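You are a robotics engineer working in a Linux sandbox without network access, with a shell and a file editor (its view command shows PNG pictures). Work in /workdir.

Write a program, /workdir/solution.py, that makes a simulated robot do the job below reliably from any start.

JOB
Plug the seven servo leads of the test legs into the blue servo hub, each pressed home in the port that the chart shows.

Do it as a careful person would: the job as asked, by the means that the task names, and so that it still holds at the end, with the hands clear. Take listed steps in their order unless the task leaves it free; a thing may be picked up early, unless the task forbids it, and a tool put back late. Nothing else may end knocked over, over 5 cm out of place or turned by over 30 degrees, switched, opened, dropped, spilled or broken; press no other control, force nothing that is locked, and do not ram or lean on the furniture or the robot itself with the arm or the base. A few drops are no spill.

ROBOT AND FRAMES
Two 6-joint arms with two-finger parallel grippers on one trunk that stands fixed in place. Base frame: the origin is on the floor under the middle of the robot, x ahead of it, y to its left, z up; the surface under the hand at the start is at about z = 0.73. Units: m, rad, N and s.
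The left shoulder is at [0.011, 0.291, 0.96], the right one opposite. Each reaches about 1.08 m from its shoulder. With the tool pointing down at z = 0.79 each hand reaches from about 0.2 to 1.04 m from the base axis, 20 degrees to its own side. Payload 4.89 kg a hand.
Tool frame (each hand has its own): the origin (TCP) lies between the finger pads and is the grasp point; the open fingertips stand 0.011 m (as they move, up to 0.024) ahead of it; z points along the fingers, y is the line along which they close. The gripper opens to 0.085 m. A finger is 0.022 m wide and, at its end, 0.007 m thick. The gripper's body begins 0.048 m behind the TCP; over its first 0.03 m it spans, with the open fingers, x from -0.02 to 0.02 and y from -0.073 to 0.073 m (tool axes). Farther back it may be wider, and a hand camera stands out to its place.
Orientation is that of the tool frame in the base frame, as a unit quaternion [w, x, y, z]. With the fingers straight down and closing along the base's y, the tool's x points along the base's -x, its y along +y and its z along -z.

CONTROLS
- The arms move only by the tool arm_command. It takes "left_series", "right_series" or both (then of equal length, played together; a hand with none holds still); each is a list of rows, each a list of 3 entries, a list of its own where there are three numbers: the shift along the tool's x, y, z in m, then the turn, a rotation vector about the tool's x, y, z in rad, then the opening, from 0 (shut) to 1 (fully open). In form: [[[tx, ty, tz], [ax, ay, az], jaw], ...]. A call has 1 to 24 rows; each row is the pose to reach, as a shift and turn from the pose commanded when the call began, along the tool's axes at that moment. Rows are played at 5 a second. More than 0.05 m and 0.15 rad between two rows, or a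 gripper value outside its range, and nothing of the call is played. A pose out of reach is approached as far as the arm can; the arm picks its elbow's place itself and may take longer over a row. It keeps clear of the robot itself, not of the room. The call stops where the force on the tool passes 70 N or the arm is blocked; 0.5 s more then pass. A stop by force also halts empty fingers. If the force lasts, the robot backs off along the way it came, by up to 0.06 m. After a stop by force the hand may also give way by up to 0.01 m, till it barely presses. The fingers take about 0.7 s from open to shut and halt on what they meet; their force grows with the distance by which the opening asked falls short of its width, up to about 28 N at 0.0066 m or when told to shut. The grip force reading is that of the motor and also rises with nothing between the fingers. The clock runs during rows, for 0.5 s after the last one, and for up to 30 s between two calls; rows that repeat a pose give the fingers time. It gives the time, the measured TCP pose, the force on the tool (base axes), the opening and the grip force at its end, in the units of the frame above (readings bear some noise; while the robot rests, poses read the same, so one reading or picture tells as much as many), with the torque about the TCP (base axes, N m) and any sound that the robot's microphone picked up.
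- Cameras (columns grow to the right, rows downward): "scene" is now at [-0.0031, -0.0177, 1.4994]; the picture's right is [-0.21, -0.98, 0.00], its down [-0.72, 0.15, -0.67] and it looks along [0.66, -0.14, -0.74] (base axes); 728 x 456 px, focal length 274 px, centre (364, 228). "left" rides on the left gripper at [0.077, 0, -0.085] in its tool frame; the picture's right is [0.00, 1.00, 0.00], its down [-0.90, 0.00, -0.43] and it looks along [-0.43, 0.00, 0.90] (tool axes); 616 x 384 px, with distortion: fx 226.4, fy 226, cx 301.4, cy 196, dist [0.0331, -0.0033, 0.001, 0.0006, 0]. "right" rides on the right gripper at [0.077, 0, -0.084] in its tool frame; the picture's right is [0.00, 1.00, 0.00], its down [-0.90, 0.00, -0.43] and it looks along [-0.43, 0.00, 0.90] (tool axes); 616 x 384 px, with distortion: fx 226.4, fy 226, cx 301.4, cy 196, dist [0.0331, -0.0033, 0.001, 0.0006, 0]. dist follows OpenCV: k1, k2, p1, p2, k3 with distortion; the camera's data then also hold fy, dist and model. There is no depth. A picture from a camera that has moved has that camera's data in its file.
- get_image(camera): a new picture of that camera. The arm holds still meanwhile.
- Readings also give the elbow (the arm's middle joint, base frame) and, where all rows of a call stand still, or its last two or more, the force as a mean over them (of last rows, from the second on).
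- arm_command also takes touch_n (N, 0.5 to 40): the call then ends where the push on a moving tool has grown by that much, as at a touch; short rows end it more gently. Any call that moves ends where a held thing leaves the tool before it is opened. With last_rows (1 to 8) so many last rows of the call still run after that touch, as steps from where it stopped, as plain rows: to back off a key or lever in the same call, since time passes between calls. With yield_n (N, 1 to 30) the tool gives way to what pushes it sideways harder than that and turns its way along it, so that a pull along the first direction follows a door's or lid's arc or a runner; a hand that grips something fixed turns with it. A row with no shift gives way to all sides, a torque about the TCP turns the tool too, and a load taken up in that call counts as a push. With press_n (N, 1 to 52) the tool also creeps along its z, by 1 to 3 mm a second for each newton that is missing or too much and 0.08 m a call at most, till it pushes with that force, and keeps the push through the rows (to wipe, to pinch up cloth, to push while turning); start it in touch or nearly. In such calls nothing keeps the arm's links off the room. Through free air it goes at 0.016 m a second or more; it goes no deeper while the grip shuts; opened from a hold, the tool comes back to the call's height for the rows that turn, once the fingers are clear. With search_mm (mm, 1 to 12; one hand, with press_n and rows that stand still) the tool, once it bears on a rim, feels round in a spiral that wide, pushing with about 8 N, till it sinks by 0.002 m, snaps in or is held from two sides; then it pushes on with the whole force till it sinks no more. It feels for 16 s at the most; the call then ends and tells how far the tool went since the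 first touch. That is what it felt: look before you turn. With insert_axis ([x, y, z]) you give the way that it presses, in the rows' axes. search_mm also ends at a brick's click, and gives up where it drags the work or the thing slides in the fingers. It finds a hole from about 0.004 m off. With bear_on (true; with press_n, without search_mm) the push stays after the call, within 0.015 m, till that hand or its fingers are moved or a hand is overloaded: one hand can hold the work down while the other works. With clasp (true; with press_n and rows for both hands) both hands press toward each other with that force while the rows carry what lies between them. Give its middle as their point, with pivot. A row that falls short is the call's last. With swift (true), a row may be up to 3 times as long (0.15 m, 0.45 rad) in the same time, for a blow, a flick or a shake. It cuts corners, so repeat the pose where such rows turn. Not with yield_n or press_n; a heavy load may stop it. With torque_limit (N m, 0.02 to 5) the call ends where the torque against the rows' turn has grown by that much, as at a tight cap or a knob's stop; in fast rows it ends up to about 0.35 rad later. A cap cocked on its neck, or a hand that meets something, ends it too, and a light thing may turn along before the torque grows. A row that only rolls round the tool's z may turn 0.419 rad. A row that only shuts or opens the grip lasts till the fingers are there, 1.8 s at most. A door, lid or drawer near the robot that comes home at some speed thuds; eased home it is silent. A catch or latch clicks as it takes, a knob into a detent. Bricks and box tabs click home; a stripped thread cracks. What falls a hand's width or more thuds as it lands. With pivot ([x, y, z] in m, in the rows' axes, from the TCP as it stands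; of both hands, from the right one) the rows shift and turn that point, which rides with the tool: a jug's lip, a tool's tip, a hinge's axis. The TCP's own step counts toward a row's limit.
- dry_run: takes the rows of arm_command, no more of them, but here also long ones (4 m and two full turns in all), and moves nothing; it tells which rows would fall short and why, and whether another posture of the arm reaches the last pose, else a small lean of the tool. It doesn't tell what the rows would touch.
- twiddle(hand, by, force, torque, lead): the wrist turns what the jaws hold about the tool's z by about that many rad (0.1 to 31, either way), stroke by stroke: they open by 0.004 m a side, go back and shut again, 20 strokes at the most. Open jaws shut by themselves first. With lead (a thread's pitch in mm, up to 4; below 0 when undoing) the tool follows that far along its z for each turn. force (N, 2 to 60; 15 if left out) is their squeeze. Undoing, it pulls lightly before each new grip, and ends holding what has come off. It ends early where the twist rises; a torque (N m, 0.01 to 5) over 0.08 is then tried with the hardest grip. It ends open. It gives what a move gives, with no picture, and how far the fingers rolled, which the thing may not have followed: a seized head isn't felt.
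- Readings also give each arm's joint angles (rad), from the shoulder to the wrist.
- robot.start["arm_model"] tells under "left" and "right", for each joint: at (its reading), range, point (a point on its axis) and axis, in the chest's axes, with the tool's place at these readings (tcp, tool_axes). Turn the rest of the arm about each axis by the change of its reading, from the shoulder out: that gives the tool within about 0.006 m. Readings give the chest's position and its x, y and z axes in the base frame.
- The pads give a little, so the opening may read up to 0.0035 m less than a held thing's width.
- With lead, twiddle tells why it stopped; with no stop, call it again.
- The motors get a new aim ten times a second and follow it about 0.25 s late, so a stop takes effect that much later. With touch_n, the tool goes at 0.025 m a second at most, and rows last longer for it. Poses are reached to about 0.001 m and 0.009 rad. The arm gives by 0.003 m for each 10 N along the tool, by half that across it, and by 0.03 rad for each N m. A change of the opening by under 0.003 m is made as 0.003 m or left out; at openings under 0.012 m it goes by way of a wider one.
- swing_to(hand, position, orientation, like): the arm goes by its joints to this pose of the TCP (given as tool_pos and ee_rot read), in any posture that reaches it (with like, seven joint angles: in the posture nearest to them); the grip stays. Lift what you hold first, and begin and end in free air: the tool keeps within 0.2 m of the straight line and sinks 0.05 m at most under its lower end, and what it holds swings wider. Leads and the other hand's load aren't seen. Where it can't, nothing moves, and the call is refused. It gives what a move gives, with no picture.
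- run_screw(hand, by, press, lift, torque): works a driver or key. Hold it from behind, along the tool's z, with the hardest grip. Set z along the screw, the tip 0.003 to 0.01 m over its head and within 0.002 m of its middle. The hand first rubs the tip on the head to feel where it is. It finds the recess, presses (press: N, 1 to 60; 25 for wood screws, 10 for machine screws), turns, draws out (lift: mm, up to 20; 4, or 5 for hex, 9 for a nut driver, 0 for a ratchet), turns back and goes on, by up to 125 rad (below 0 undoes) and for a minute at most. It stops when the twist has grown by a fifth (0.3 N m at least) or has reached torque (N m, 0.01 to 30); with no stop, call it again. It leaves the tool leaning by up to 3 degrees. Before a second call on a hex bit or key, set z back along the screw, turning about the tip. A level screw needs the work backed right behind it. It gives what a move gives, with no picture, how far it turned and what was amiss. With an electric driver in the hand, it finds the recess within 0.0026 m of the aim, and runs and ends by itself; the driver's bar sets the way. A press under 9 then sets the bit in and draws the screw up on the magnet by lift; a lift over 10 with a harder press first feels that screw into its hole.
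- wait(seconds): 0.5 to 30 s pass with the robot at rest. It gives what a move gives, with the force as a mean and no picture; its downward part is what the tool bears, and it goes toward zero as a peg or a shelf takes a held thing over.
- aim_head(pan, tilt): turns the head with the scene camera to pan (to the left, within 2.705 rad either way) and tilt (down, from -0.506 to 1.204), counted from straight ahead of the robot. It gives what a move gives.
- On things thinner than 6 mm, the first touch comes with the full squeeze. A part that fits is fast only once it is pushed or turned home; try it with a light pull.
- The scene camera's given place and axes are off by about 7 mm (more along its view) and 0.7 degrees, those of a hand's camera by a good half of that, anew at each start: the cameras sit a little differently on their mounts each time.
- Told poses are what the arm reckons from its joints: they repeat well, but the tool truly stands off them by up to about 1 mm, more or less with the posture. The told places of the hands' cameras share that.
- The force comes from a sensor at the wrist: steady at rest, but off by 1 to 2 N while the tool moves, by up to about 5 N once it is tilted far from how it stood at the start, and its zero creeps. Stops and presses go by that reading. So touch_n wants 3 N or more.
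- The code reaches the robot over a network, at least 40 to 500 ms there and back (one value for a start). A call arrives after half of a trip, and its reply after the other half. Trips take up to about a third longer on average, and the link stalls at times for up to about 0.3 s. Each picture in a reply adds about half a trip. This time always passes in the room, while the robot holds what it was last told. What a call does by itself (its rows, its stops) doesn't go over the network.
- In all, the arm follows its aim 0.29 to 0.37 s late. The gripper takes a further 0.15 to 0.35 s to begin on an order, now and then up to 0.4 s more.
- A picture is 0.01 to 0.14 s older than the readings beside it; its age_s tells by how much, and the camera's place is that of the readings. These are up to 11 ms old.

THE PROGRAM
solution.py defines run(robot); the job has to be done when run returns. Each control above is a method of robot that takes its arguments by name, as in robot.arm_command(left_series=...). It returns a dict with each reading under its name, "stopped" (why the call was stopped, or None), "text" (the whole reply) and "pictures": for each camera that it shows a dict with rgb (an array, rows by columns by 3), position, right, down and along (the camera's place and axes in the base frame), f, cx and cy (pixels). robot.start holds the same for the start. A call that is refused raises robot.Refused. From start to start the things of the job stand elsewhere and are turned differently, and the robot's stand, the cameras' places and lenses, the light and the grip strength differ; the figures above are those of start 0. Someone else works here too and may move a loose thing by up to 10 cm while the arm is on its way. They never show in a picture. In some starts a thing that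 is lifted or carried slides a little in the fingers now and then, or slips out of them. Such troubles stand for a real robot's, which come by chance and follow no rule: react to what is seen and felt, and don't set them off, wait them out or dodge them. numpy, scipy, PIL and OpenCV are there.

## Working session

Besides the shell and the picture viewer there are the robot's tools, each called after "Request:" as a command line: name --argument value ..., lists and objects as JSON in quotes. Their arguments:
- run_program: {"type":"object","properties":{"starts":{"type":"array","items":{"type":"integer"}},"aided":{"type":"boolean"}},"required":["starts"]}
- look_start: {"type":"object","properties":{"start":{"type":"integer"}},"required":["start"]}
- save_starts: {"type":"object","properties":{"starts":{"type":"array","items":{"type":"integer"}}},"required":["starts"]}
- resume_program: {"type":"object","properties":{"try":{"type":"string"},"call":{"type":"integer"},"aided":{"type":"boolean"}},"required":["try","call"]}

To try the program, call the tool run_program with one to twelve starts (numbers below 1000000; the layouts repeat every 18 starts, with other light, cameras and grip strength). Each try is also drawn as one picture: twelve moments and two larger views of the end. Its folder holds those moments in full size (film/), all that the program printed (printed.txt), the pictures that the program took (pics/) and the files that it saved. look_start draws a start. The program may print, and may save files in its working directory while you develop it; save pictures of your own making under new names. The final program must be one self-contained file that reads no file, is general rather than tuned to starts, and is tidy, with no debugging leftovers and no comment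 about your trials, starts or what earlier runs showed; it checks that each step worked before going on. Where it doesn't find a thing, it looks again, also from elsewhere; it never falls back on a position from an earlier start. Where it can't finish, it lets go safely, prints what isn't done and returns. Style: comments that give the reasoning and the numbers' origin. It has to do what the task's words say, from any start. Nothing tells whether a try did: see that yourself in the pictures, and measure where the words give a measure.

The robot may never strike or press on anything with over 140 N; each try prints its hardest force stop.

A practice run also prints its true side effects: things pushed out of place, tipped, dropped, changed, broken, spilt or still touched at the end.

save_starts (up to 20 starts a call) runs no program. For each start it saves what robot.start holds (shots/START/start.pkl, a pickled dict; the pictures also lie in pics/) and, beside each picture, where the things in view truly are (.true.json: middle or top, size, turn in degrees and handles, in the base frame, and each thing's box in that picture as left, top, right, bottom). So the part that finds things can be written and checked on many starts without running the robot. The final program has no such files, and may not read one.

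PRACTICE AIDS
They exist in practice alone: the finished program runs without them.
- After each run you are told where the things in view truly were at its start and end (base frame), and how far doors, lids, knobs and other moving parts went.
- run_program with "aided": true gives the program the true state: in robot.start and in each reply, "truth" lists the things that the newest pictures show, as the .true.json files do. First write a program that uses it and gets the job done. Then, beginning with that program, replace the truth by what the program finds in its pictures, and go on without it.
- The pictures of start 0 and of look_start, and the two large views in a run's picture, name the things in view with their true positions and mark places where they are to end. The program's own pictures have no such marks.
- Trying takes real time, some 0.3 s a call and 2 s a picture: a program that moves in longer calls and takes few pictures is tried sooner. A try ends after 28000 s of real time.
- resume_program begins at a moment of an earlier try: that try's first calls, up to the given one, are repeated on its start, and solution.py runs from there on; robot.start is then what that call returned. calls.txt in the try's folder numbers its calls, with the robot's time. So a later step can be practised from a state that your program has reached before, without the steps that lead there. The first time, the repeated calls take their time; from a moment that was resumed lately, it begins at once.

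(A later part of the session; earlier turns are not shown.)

Request:
run_program --starts '[19,20,23,25,28,30,31,34]' --aided true

```text
start 19: the program ran to its end; ended at 991 s after 464 calls; force stops 0; side effects: none; picture: runs/025_start19/film.png
truly, at the start (base frame, m): red lead middle [0.661, 0.186, 0.761]; red plug middle [0.531, 0.322, 0.735], turned 96.0 degrees; yellow lead middle [0.661, 0.155, 0.747]; yellow plug middle [0.549, 0.244, 0.735], turned 86.0 degrees; blue lead middle [0.619, 0.117, 0.735]; blue plug middle [0.491, 0.186, 0.735], turned 96.0 degrees; white lead middle [0.668, -0.034, 0.781]; white plug middle [0.635, 0.003, 0.735], turned -6.0 degrees; green lead middle [0.624, -0.111, 0.735]; green plug middle [0.495, -0.153, 0.735], turned 88.0 degrees; orange lead middle [0.633, -0.147, 0.747]; orange plug middle [0.497, -0.214, 0.735], turned 85.0 degrees; purple lead middle [0.66, -0.173, 0.759]; purple plug middle [0.511, -0.288, 0.735], turned 97.0 degrees; port chart middle [0.79, 0.302, 0.815], turned -90.0 degrees; mini servo middle [0.642, -0.46, 0.749], turned -82.0 degrees
truly, at the end (base frame, m): red lead middle [0.66, 0.096, 0.786]; red plug middle [0.556, 0.056, 0.771], turned 91.0 degrees; yellow lead middle [0.605, 0.033, 0.778]; yellow plug middle [0.556, -0.056, 0.77], turned 90.0 degrees; blue lead middle [0.635, 0.086, 0.77]; blue plug middle [0.556, 0.084, 0.77], turned 90.0 degrees; white lead middle [0.633, -0.027, 0.813]; white plug middle [0.556, -0.028, 0.771], turned 90.0 degrees; green lead middle [0.615, -0.097, 0.738]; green plug middle [0.505, -0.085, 0.741], turned 35.0 degrees; orange lead middle [0.638, -0.105, 0.773]; orange plug middle [0.556, -0.084, 0.77],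 turned 90.0 degrees; purple lead middle [0.632, -0.078, 0.784]; purple plug middle [0.556, 0.0, 0.77], turned 90.0 degrees; mini servo middle [0.526, -0.46, 0.749], turned -99.0 degrees; mini servo middle [0.584, -0.46, 0.749], turned -78.0 degrees
#75 white DROP at [-36.  16.  83.]
#75 white plug: dropped
#97 white laid out from c [ 0.6077 -0.0049  0.7356] yaw 19 tilt 90 up 1.00 to c [0.6289 0.0085 0.7361] yaw -7 tilt 90 up right
#136 green DROP at [-40. -84.  83.]
#136 green plug: dropped
#149 green plug: the fingers shut to 0.0 mm
#157 green plug: the fingers cannot get at it
#163 green plug: the fingers cannot get at it
#169 green plug: the fingers cannot get at it
#175 green plug: the fingers cannot get at it
#191 purple DROP at [ -19. -276.   45.]
#191 purple plug: dropped
#341 rises r 0.5 w -0.8 b 0.4 y -0.2 o -0.4 p -0.3
#347 green plug: the fingers cannot get at it
#353 green plug: the fingers cannot get at it
#359 green plug: the fingers cannot get at it
#365 green plug: the fingers cannot get at it
#371 green plug: the fingers cannot get at it
#377 green plug: the fingers cannot get at it
#382 rises r 0.7 b 0.5 p -0.3 o -0.4 y -0.3 w -0.5
#387 green plug: the fingers cannot get at it
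#393 green plug: the fingers cannot get at it
#399 green plug: the fingers cannot get at it
#405 green plug: the fingers cannot get at it
#411 green plug: the fingers cannot get at it
#417 green plug: the fingers cannot get at it
#422 rises r 0.3 w -0.8 b 0.4 o -0.6 y -0.5 p -0.2
#427 green plug: the fingers cannot get at it
#433 green plug: the fingers cannot get at it
#439 green plug: the fingers cannot get at it
#445 green plug: the fingers cannot get at it
#451 green plug: the fingers cannot get at it
#457 green plug: the fingers cannot get at it
#462 rises r 0.4 b 0.4 p -0.2 o -0.6 y 0.1 w -0.4
#463 Not pressed home: green

start 20: the program ran to its end; ended at 900 s after 405 calls; force stops 0; side effects: none; picture: runs/025_start20/film.png
truly, at the start (base frame, m): red lead middle [0.662, 0.027, 0.759]; red plug middle [0.516, 0.137, 0.735], turned 96.0 degrees; yellow lead middle [0.663, 0.003, 0.747]; yellow plug middle [0.55, 0.08, 0.735], turned 89.0 degrees; blue lead middle [0.643, -0.026, 0.735]; blue plug middle [0.53, 0.03, 0.735], turned 98.0 degrees; white lead middle [0.675, -0.151, 0.779]; white plug middle [0.644, -0.088, 0.735], turned 8.0 degrees; green lead middle [0.609, -0.262, 0.737]; green plug middle [0.479, -0.34, 0.735], turned 87.0 degrees; orange lead middle [0.667, -0.293, 0.747]; orange plug middle [0.548, -0.352, 0.735], turned 98.0 degrees; purple lead middle [0.665, -0.334, 0.76]; purple plug middle [0.532, -0.463, 0.735], turned 85.0 degrees; mini servo middle [0.584, -0.61, 0.749], turned -78.0 degrees; mini servo middle [0.526, -0.61, 0.749], turned -99.0 degrees
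truly, at the end (base frame, m): red lead middle [0.663, -0.054, 0.784]; red plug middle [0.556, -0.094, 0.771], turned 91.0 degrees; yellow lead middle [0.605, -0.116, 0.777]; yellow plug middle [0.556, -0.206, 0.77], turned 90.0 degrees; blue lead middle [0.634, -0.061, 0.768]; blue plug middle [0.556, -0.066, 0.77], turned 90.0 degrees; white lead middle [0.633, -0.176, 0.811]; white plug middle [0.556, -0.177, 0.771], turned 90.0 degrees; green lead middle [0.623, -0.171, 0.784]; green plug middle [0.556, -0.123, 0.771], turned 89.0 degrees; orange lead middle [0.64, -0.256, 0.769]; orange plug middle [0.556, -0.234, 0.771], turned 90.0 degrees; purple lead middle [0.635, -0.227, 0.785]; purple plug middle [0.556, -0.15, 0.77], turned 90.0 degrees; mini servo middle [0.526, -0.61, 0.749], turned -99.0 degrees; mini servo middle [0.584, -0.61, 0.749], turned -78.0 degrees
#104 green DROP at [-40. -16.  83.]
#104 green plug: dropped
#119 green plug: the fingers shut to 18.4 mm
#135 green laid out from c [ 0.4908 -0.1698  0.7364] yaw -7 tilt 90 up 1.00 to c [ 0.4793 -0.3407  0.7362] yaw 88 tilt 90 right
#174 purple DROP at [  -5. -280.   50.]
#174 purple plug: dropped
#204 purple plug: it stands proud; drawing it out again
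#205  heard pop
#235 orange DROP at [-34. -83.  61.]
#235 orange plug: dropped
#250 orange laid out from c [ 0.538  -0.2386  0.7691] yaw 35 tilt 73 up -0.95 to c [ 0.5485 -0.352   0.7362] yaw 98 tilt 90 right
#280 orange miss
#286 orange plug: it does not go in; laying it down for a new grip
#403 rises y -0.3 b -0.0 p -0.3 w -0.3 g 0.5 r 0.3 o -0.1
#404 All seven leads are plugged in.

start 23: the program ran to its end; ended at 2057 s after 1002 calls; force stops 0; side effects: none; picture: runs/025_start23/film.png
truly, at the start (base frame, m): red lead middle [0.711, 0.178, 0.759]; red plug middle [0.567, 0.301, 0.735], turned 87.0 degrees; yellow lead middle [0.716, 0.154, 0.747]; yellow plug middle [0.611, 0.239, 0.735], turned 91.0 degrees; blue lead middle [0.665, 0.121, 0.738]; blue plug middle [0.542, 0.211, 0.735], turned 89.0 degrees; white lead middle [0.707, -0.001, 0.779]; white plug middle [0.66, 0.062, 0.735], turned 7.0 degrees; green lead middle [0.659, -0.115, 0.738]; green plug middle [0.531, -0.198, 0.736], turned 94.0 degrees; orange lead middle [0.671, -0.152, 0.748]; orange plug middle [0.54, -0.256, 0.735], turned 93.0 degrees; purple lead middle [0.696, -0.179, 0.759]; purple plug middle [0.552, -0.314, 0.735], turned 98.0 degrees; mini servo middle [0.576, -0.46, 0.749], turned -99.0 degrees; mini servo middle [0.634, -0.46, 0.749], turned -78.0 degrees
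truly, at the end (base frame, m): red lead middle [0.713, 0.098, 0.782]; red plug middle [0.606, 0.056, 0.77], turned 90.0 degrees; yellow lead middle [0.655, 0.033, 0.779]; yellow plug middle [0.607, -0.056, 0.771], turned 90.0 degrees; blue lead middle [0.664, 0.119, 0.743]; blue plug middle [0.552, 0.213, 0.74], turned -13.0 degrees; white lead middle [0.681, -0.026, 0.812]; white plug middle [0.606, -0.027, 0.771], turned 91.0 degrees; green lead middle [0.675, -0.018, 0.787]; green plug middle [0.607, 0.027, 0.771], turned 90.0 degrees; orange lead middle [0.658, -0.144, 0.749]; orange plug middle [0.528, -0.234, 0.739], turned 56.0 degrees; purple lead middle [0.697, -0.075, 0.785]; purple plug middle [0.606, 0.0, 0.77], turned 90.0 degrees; mini servo middle [0.576, -0.46, 0.749], turned -99.0 degrees; mini servo middle [0.57, -0.535, 0.749], turned -84.0 degrees
 c [ 0.5382 -0.2533  0.736 ] yaw 66 tilt 90 up 1.00 to c [ 0.5379 -0.2388  0.7362] yaw 94 tilt 90 right
#752 orange plug: the fingers shut to 11.3 mm
#768 blue laid out from c [0.5421 0.1918 0.7376] yaw 90 tilt 84 up 0.17 to c [0.5428 0.2106 0.7362] yaw 89 tilt 90 up left
#782 blue laid out from c [0.5462 0.2023 0.7377] yaw 89 tilt 75 up -0.02 to c [0.5428 0.2106 0.7362] yaw 89 tilt 90 up left
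#796 blue plug: the fingers shut to 11.3 mm
#811 blue laid out from c [0.5483 0.205  0.7385] yaw 88 tilt 76 up 0.05 to c [0.5368 0.2076 0.7362] yaw 89 tilt 90 up left
#825 blue plug: the fingers shut to 11.3 mm
#840 blue laid out from c [0.5443 0.2019 0.7383] yaw 87 tilt 77 up -0.02 to c [0.5458 0.2138 0.7362] yaw 74 tilt 90 up left
#846 rises y 0.3 r 0.0 w -0.3 p -0.2 g 1.4
#859 orange plug: the fingers shut to 11.3 mm
#874 orange plug: the fingers shut to 11.3 mm
#889 orange laid out from c [ 0.5335 -0.2317  0.736 ] yaw 51 tilt 90 up 1.00 to c [ 0.5409 -0.2568  0.7362] yaw 94 tilt 90 right
#898 orange plug: the fingers shut to 17.5 mm
#913 orange plug: the fingers shut to 11.3 mm
#928 orange plug: the fingers shut to 11.3 mm
#943 orange laid out from c [ 0.5411 -0.2497  0.736 ] yaw 62 tilt 90 up 1.00 to c [ 0.5379 -0.2388  0.7362] yaw 94 tilt 90 right
#952 orange plug: the fingers shut to 11.3 mm
#968 blue laid out from c [0.5489 0.2065 0.7401] yaw 80 tilt 73 up 0.04 to c [0.5428 0.2106 0.7362] yaw 89 tilt 90 up left
#982 blue plug: the fingers shut to 10.9 mm
#997 blue laid out from c [0.5473 0.205  0.7406] yaw 87 tilt 75 up 0.05 to c [0.5429 0.2108 0.7362] yaw 67 tilt 90 up left
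", line 1427, in run
    job.work()
    ~~~~~~~~^^
  File "solution.py", line 1415, in work
    self.connect(colour)
    ~~~~~~~~~~~~^^^^^^^^
  File "solution.py", line 1333, in connect
    plug = self.locate(colour)
  File "solution.py", line 1468, in g
    try: out=f(self,*a,**k)
             ~^^^^^^^^^^^^^
  File "solution.py", line 991, in locate
    arm, views = self.look_down(middle, yaw)
                 ~~~~~~~~~~~~~~^^^^^^^^^^^^^
  File "solution.py", line 976, in look_down
    first = arm.look()
  File "solution.py", line 696, in look
    return View(self.robot.get_image(camera=self.name)["pictures"][self.name], self.mount)
                ~~~~~~~~~~~~~~~~~~~~^^^^^^^^^^^^^^^^^^
  File "solution.py", line 1451, in f
    if s.n>LIMIT and TAG[0]!='end': raise KeyError('too many calls')
                                    ^^^^^^^^^^^^^^^^^^^^^^^^^^^^^^^^
KeyError: 'too many calls'

start 25: the program ran to its end; ended at 1118 s after 509 calls; force stops 0; side effects: none; picture: runs/025_start25/film.png
truly, at the start (base frame, m): red lead middle [0.716, 0.077, 0.759]; red plug middle [0.576, 0.195, 0.735], turned 92.0 degrees; yellow lead middle [0.672, 0.055, 0.75]; yellow plug middle [0.543, 0.155, 0.735], turned 94.0 degrees; blue lead middle [0.704, 0.03, 0.735]; blue plug middle [0.605, 0.114, 0.735], turned 84.0 degrees; white lead middle [0.714, -0.096, 0.779]; white plug middle [0.684, -0.03, 0.735], turned -1.0 degrees; green lead middle [0.675, -0.216, 0.735]; green plug middle [0.549, -0.276, 0.735], turned 90.0 degrees; orange lead middle [0.712, -0.248, 0.747]; orange plug middle [0.593, -0.308, 0.735], turned 85.0 degrees; purple lead middle [0.705, -0.286, 0.761]; purple plug middle [0.573, -0.42, 0.735], turned 82.0 degrees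; mini servo middle [0.576, -0.56, 0.749], turned -99.0 degrees; mini servo middle [0.634, -0.56, 0.749], turned -78.0 degrees
truly, at the end (base frame, m): red lead middle [0.7, 0.001, 0.787]; red plug middle [0.606, -0.044, 0.77], turned 90.0 degrees; yellow lead middle [0.665, -0.076, 0.778]; yellow plug middle [0.606, -0.156, 0.77], turned 90.0 degrees; blue lead middle [0.689, -0.016, 0.774]; blue plug middle [0.606, -0.016, 0.771], turned 90.0 degrees; white lead middle [0.679, -0.13, 0.812]; white plug middle [0.606, -0.128, 0.771], turned 90.0 degrees; green lead middle [0.672, -0.133, 0.775]; green plug middle [0.606, -0.072, 0.771], turned 89.0 degrees; orange lead middle [0.688, -0.206, 0.772]; orange plug middle [0.606, -0.184, 0.77], turned 90.0 degrees; purple lead middle [0.687, -0.175, 0.786]; purple plug middle [0.606, -0.1, 0.77], turned 90.0 degrees; mini servo middle [0.576, -0.56, 0.749], turned -99.0 degrees; mini servo middle [0.634, -0.56, 0.749], turned -78.0 degrees
#73 white DROP at [-12.  71.  79.]
#73 white plug: dropped
#102 white laid out from c [ 0.6449 -0.0387  0.7574] yaw 34 tilt 101 up 0.98 to c [ 0.6799 -0.0301  0.7368] yaw -9 tilt 90 right
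#118 white laid out from c [ 0.6814 -0.0281  0.7368] yaw -1 tilt 90 up 1.00 to c [ 0.6799 -0.0301  0.7368] yaw -9 tilt 90 right
#218 orange DROP at [ -17. -171.   68.]
#218 orange plug: dropped
#295 red DROP at [-41. 103.  83.]
#295 red plug: dropped
#307 red plug: the fingers cannot get down beside it
#321 red laid out from c [0.5581 0.0223 0.7417] yaw 168 tilt 64 up 0.90 to c [0.576  0.1949 0.7368] yaw 92 tilt 90 up left
#330 red plug: the fingers shut to 18.3 mm
#345 red plug: the fingers shut to 18.3 mm
#360 red plug: the fingers shut to 18.3 mm
#375 red laid out from c [0.571  0.1949 0.74  ] yaw 99 tilt 71 up 0.94 to c [0.579  0.1889 0.7368] yaw 92 tilt 90 up left
#384 red plug: the fingers shut to 18.0 mm
#402 blue DROP at [-33.  84.  60.]
#402 blue plug: dropped
#441 blue laid out from c [0.5821 0.0047 0.7665] yaw 159 tilt 85 up 0.97 to c [0.605  0.1132 0.7368] yaw 84 tilt 90 up left
#475 rises b 0.6 p -0.3 o -0.4 g -0.1 y -0.2 w -0.7
#507 rises g -0.1 y -0.5 r -0.2 b 0.6 o -0.4 p -0.4 w -0.8
#508 All seven leads are plugged in.

start 28: the program ran to its end; ended at 570 s after 304 calls; force stops 0; side effects: none; picture: runs/025_start28/film.png
truly, at the start (base frame, m): red lead middle [0.727, 0.081, 0.759]; red plug middle [0.601, 0.211, 0.735], turned 90.0 degrees; yellow lead middle [0.718, 0.052, 0.747]; yellow plug middle [0.606, 0.136, 0.735], turned 82.0 degrees; blue lead middle [0.668, 0.01, 0.735]; blue plug middle [0.532, 0.062, 0.735], turned 84.0 degrees; white lead middle [0.722, -0.094, 0.779]; white plug middle [0.695, -0.026, 0.735], turned 5.0 degrees; green lead middle [0.676, -0.21, 0.735]; green plug middle [0.548, -0.242, 0.735], turned 84.0 degrees; orange lead middle [0.681, -0.248, 0.747]; orange plug middle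 [0.544, -0.329, 0.735], turned 95.0 degrees; purple lead middle [0.724, -0.272, 0.759]; purple plug middle [0.586, -0.372, 0.735], turned 89.0 degrees; mini servo middle [0.634, -0.56, 0.749], turned -78.0 degrees; mini servo middle [0.692, -0.56, 0.749], turned -82.0 degrees
truly, at the end (base frame, m): red lead middle [0.709, -0.003, 0.784]; red plug middle [0.606, -0.044, 0.771], turned 91.0 degrees; yellow lead middle [0.655, -0.067, 0.777]; yellow plug middle [0.606, -0.156, 0.77], turned 90.0 degrees; blue lead middle [0.687, -0.009, 0.767]; blue plug middle [0.606, -0.016, 0.77], turned 90.0 degrees; white lead middle [0.681, -0.126, 0.811]; white plug middle [0.606, -0.127, 0.771], turned 90.0 degrees; green lead middle [0.669, -0.135, 0.777]; green plug middle [0.606, -0.072, 0.771], turned 89.0 degrees; orange lead middle [0.686, -0.208, 0.771]; orange plug middle [0.606, -0.185, 0.771], turned 91.0 degrees; purple lead middle [0.688, -0.178, 0.785]; purple plug middle [0.606, -0.1, 0.77], turned 90.0 degrees; mini servo middle [0.576, -0.56, 0.749], turned -99.0 degrees; mini servo middle [0.634, -0.56, 0.749], turned -78.0 degrees
#134 purple DROP at [   6. -261.   39.]
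#134 purple plug: dropped
#181 orange DROP at [ -39. -164.   76.]
#181 orange plug: dropped
#302 rises g -0.2 r 0.2 w -0.4 p -0.2 y -0.4 b 0.5 o 0.1
#303 All seven leads are plugged in.

start 30: the program ran to its end; ended at 808 s after 404 calls; force stops 0; side effects: none; picture: runs/025_start30/film.png
truly, at the start (base frame, m): red lead middle [0.733, 0.181, 0.759]; red plug middle [0.615, 0.315, 0.735], turned 85.0 degrees; yellow lead middle [0.72, 0.153, 0.747]; yellow plug middle [0.611, 0.226, 0.735], turned 97.0 degrees; blue lead middle [0.665, 0.107, 0.735]; blue plug middle [0.531, 0.153, 0.735], turned 95.0 degrees; white lead middle [0.724, -0.021, 0.779]; white plug middle [0.685, 0.025, 0.735], turned 8.0 degrees; green lead middle [0.698, -0.119, 0.735]; green plug middle [0.587, -0.154, 0.735], turned 83.0 degrees; orange lead middle [0.718, -0.159, 0.747]; orange plug middle [0.613, -0.253, 0.735], turned 85.0 degrees; purple lead middle [0.699, -0.172, 0.76]; purple plug middle [0.544, -0.278, 0.735], turned 95.0 degrees; mini servo middle [0.692, -0.46, 0.749], turned -82.0 degrees; mini servo middle [0.634, -0.46, 0.749], turned -78.0 degrees
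truly, at the end (base frame, m): red lead middle [0.704, 0.1, 0.78]; red plug middle [0.606, 0.056, 0.771], turned 91.0 degrees; yellow lead middle [0.655, 0.033, 0.777]; yellow plug middle [0.606, -0.056, 0.771], turned 90.0 degrees; blue lead middle [0.679, 0.091, 0.761]; blue plug middle [0.606, 0.084, 0.771], turned 90.0 degrees; white lead middle [0.681, -0.028, 0.812]; white plug middle [0.606, -0.027, 0.771], turned 89.0 degrees; green lead middle [0.668, -0.035, 0.778]; green plug middle [0.606, 0.028, 0.771], turned 88.0 degrees; orange lead middle [0.692, -0.103, 0.776]; orange plug middle [0.606, -0.084, 0.771], turned 91.0 degrees; purple lead middle [0.682, -0.078, 0.785]; purple plug middle [0.606, 0.0, 0.77], turned 90.0 degrees; mini servo middle [0.576, -0.46, 0.749], turned -99.0 degrees; mini servo middle [0.57, -0.535, 0.749], turned -84.0 degrees
#132 purple DROP at [ -35. -266.   40.]
#132 purple plug: dropped
#180 orange DROP at [  33. -244.   40.]
#180 orange plug: dropped
#227 yellow DROP at [ 32. 217.  44.]
#227 yellow plug: dropped
#274 red DROP at [-34.  56.  60.]
#274 red plug: dropped
#277  heard thud
#295 red laid out from c [0.5322 0.0505 0.744 ] yaw 192 tilt 79 up 0.97 to c [0.6159 0.3151 0.7364] yaw 85 tilt 90 up left
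#310 red laid out from c [0.6176 0.3248 0.7407] yaw 91 tilt 74 up 0.01 to c [0.6159 0.3151 0.7364] yaw 85 tilt 90 up left
#325 red laid out from c [0.6147 0.3226 0.7413] yaw 85 tilt 75 up 0.02 to c [0.6099 0.3091 0.7364] yaw 85 tilt 90 up left
#339 red plug: the fingers shut to 11.2 mm
#402 rises o 0.3 y 0.4 p 0.4 w 0.1 b 1.1 g 0.8 r 1.0
#403 All seven leads are plugged in.

start 31: the program ran to its end; ended at 557 s after 312 calls; force stops 0; side effects: none; picture: runs/025_start31/film.png
truly, at the start (base frame, m): red lead middle [0.752, 0.084, 0.76]; red plug middle [0.622, 0.228, 0.735], turned 93.0 degrees; yellow lead middle [0.732, 0.047, 0.748]; yellow plug middle [0.59, 0.117, 0.735], turned 90.0 degrees; blue lead middle [0.747, 0.02, 0.735]; blue plug middle [0.644, 0.077, 0.735], turned 87.0 degrees; white lead middle [0.767, -0.099, 0.779]; white plug middle [0.74, -0.034, 0.735], turned -2.0 degrees; green lead middle [0.729, -0.221, 0.735]; green plug middle [0.607, -0.285, 0.735], turned 84.0 degrees; orange lead middle [0.733, -0.253, 0.748]; orange plug middle [0.604, -0.351, 0.735], turned 97.0 degrees; purple lead middle [0.787, -0.277, 0.759]; purple plug middle [0.668, -0.389, 0.735], turned 82.0 degrees; mini servo middle [0.626, -0.56, 0.749], turned -99.0 degrees; mini servo middle [0.684, -0.56, 0.749], turned -78.0 degrees
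truly, at the end (base frame, m): red lead middle [0.763, -0.009, 0.787]; red plug middle [0.656, -0.044, 0.771], turned 91.0 degrees; yellow lead middle [0.702, -0.065, 0.785]; yellow plug middle [0.656, -0.156, 0.771], turned 91.0 degrees; blue lead middle [0.733, -0.018, 0.773]; blue plug middle [0.656, -0.016, 0.77], turned 91.0 degrees; white lead middle [0.73, -0.127, 0.813]; white plug middle [0.656, -0.127, 0.771], turned 90.0 degrees; green lead middle [0.725, -0.131, 0.776]; green plug middle [0.657, -0.072, 0.771], turned 90.0 degrees; orange lead middle [0.738, -0.204, 0.775]; orange plug middle [0.656, -0.184, 0.771], turned 91.0 degrees; purple lead middle [0.747, -0.174, 0.785]; purple plug middle [0.656, -0.1, 0.77], turned 90.0 degrees; mini servo middle [0.626, -0.56, 0.749], turned -99.0 degrees; mini servo middle [0.684, -0.56, 0.749], turned -78.0 degrees
#104 green DROP at [ -28. -166.   62.]
#104 green plug: dropped
#180 orange DROP at [ -31. -200.   62.]
#180 orange plug: dropped
#237 yellow miss
#310 rises y 0.1 w -0.2 p -0.4 g 1.2 o 0.0 r 0.4 b 0.1
#311 All seven leads are plugged in.

start 34: the program ran to its end; ended at 1047 s after 507 calls; force stops 0; side effects: none; picture: runs/025_start34/film.png
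truly, at the start (base frame, m): red lead middle [0.73, 0.182, 0.759]; red plug middle [0.611, 0.324, 0.735], turned 83.0 degrees; yellow lead middle [0.693, 0.147, 0.747]; yellow plug middle [0.561, 0.212, 0.735], turned 90.0 degrees; blue lead middle [0.677, 0.118, 0.735]; blue plug middle [0.552, 0.179, 0.735], turned 89.0 degrees; white lead middle [0.709, -0.003, 0.779]; white plug middle [0.673, 0.058, 0.735], turned -4.0 degrees; green lead middle [0.691, -0.123, 0.735]; green plug middle [0.575, -0.183, 0.735], turned 90.0 degrees; orange lead middle [0.707, -0.151, 0.747]; orange plug middle [0.588, -0.225, 0.735], turned 91.0 degrees; purple lead middle [0.734, -0.177, 0.759]; purple plug middle [0.611, -0.294, 0.735], turned 90.0 degrees; port chart middle [0.922, 0.176, 0.815], turned -78.0 degrees; mini servo middle [0.576, -0.46, 0.749], turned -99.0 degrees
truly, at the end (base frame, m): red lead middle [0.711, 0.094, 0.785]; red plug middle [0.606, 0.055, 0.771], turned 91.0 degrees; yellow lead middle [0.654, 0.033, 0.778]; yellow plug middle [0.606, -0.056, 0.77], turned 90.0 degrees; blue lead middle [0.685, 0.089, 0.768]; blue plug middle [0.606, 0.084, 0.77], turned 90.0 degrees; white lead middle [0.705, -0.001, 0.78]; white plug middle [0.649, 0.059, 0.735], turned 12.0 degrees; green lead middle [0.667, -0.034, 0.77]; green plug middle [0.606, 0.028, 0.771], turned 89.0 degrees; orange lead middle [0.69, -0.105, 0.773]; orange plug middle [0.606, -0.084, 0.771], turned 90.0 degrees; purple lead middle [0.683, -0.078, 0.781]; purple plug middle [0.606, 0.0, 0.77], turned 90.0 degrees; mini servo middle [0.576, -0.46, 0.749], turned -99.0 degrees; mini servo middle [0.57, -0.535, 0.749], turned -84.0 degrees
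#73 white DROP at [31. 45. 70.]
#73 white plug: dropped
#82 white plug: the fingers cannot get at it
#88 white plug: the fingers cannot get at it
#94 white plug: the fingers cannot get at it
#100 white plug: the fingers cannot get at it
#106 white plug: the fingers cannot get at it
#123 green DROP at [ -26. -158.   70.]
#123 green plug: dropped
#230 yellow DROP at [-40. -56.  82.]
#230 yellow plug: dropped
#295 yellow laid out from c [ 0.5743 -0.0423  0.7741] yaw 165 tilt 37 up 0.59 to c [0.5604 0.2148 0.736 ] yaw 91 tilt 90 up left
#385 rises p -0.3 b 0.1 g 0.1 o 0.0 r 0.8 y -0.3
#390 white plug: the fingers cannot get at it
#396 white plug: the fingers cannot get at it
#402 white plug: the fingers cannot get at it
#408 white plug: the fingers cannot get at it
#414 white plug: the fingers cannot get at it
#420 white plug: the fingers cannot get at it
#425 rises p -0.7 g -0.1 r 0.4 o -0.2 b 0.1 y -0.6
#430 white plug: the fingers cannot get at it
#436 white plug: the fingers cannot get at it
#442 white plug: the fingers cannot get at it
#448 white plug: the fingers cannot get at it
#454 white plug: the fingers cannot get at it
#460 white plug: the fingers cannot get at it
#465 rises p -0.7 g -0.1 b -0.0 o -0.3 r 0.5 y -0.8
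#470 white plug: the fingers cannot get at it
#476 white plug: the fingers cannot get at it
#482 white plug: the fingers cannot get at it
#488 white plug: the fingers cannot get at it
#494 white plug: the fingers cannot get at it
#500 white plug: the fingers cannot get at it
#505 rises p -0.4 g 0.1 r 0.4 o -0.1 b 0.0 y -0.5
#506 Not pressed home: white
```

```bash
cd /workdir && ls && wc -l src/*.py && cat mk.sh && ls runs | tail -12
```

```text
cam0.py
core.py
crop.py
dev_aided.py
dev_drop.py
dev_spy.py
dev_x.py
lg.py
lib0.py
meta2.pkl
mk.sh
o1.txt
o2.txt
pics
runs
sh.py
sheet.py
shots
solution.py
src
src_v1
src_v2
src_v3
start0
t1.py
t10.py
t11.py
t2.py
t20.py
t21.py
t22.py
t23.py
t24.py
t25.py
t26.py
t27.py
t28.py
t29.py
t3.py
t30.py
t31.py
t32.py
t33.py
t4.py
t5.py
t6.py
t7.py
t8.py
t9.py
t_hub.py
v
x1.py
x2.py
x3.py
x3m.py
  181 src/a_base.py
  104 src/b_hub.py
  260 src/c_plug.py
   65 src/d_chart.py
  160 src/e_arm.py
  666 src/f_job.py
 1436 total
cd /workdir; cat src/a_base.py src/b_hub.py src/c_plug.py src/d_chart.py src/e_arm.py src/f_job.py > core.py; cat core.py "$@" > solution.py; python3 -c "import solution" && wc -l solution.py
024_start29
024_start32
024_start33
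024_start35
025_start19
025_start20
025_start23
025_start25
025_start28
025_start30
025_start31
025_start34
```

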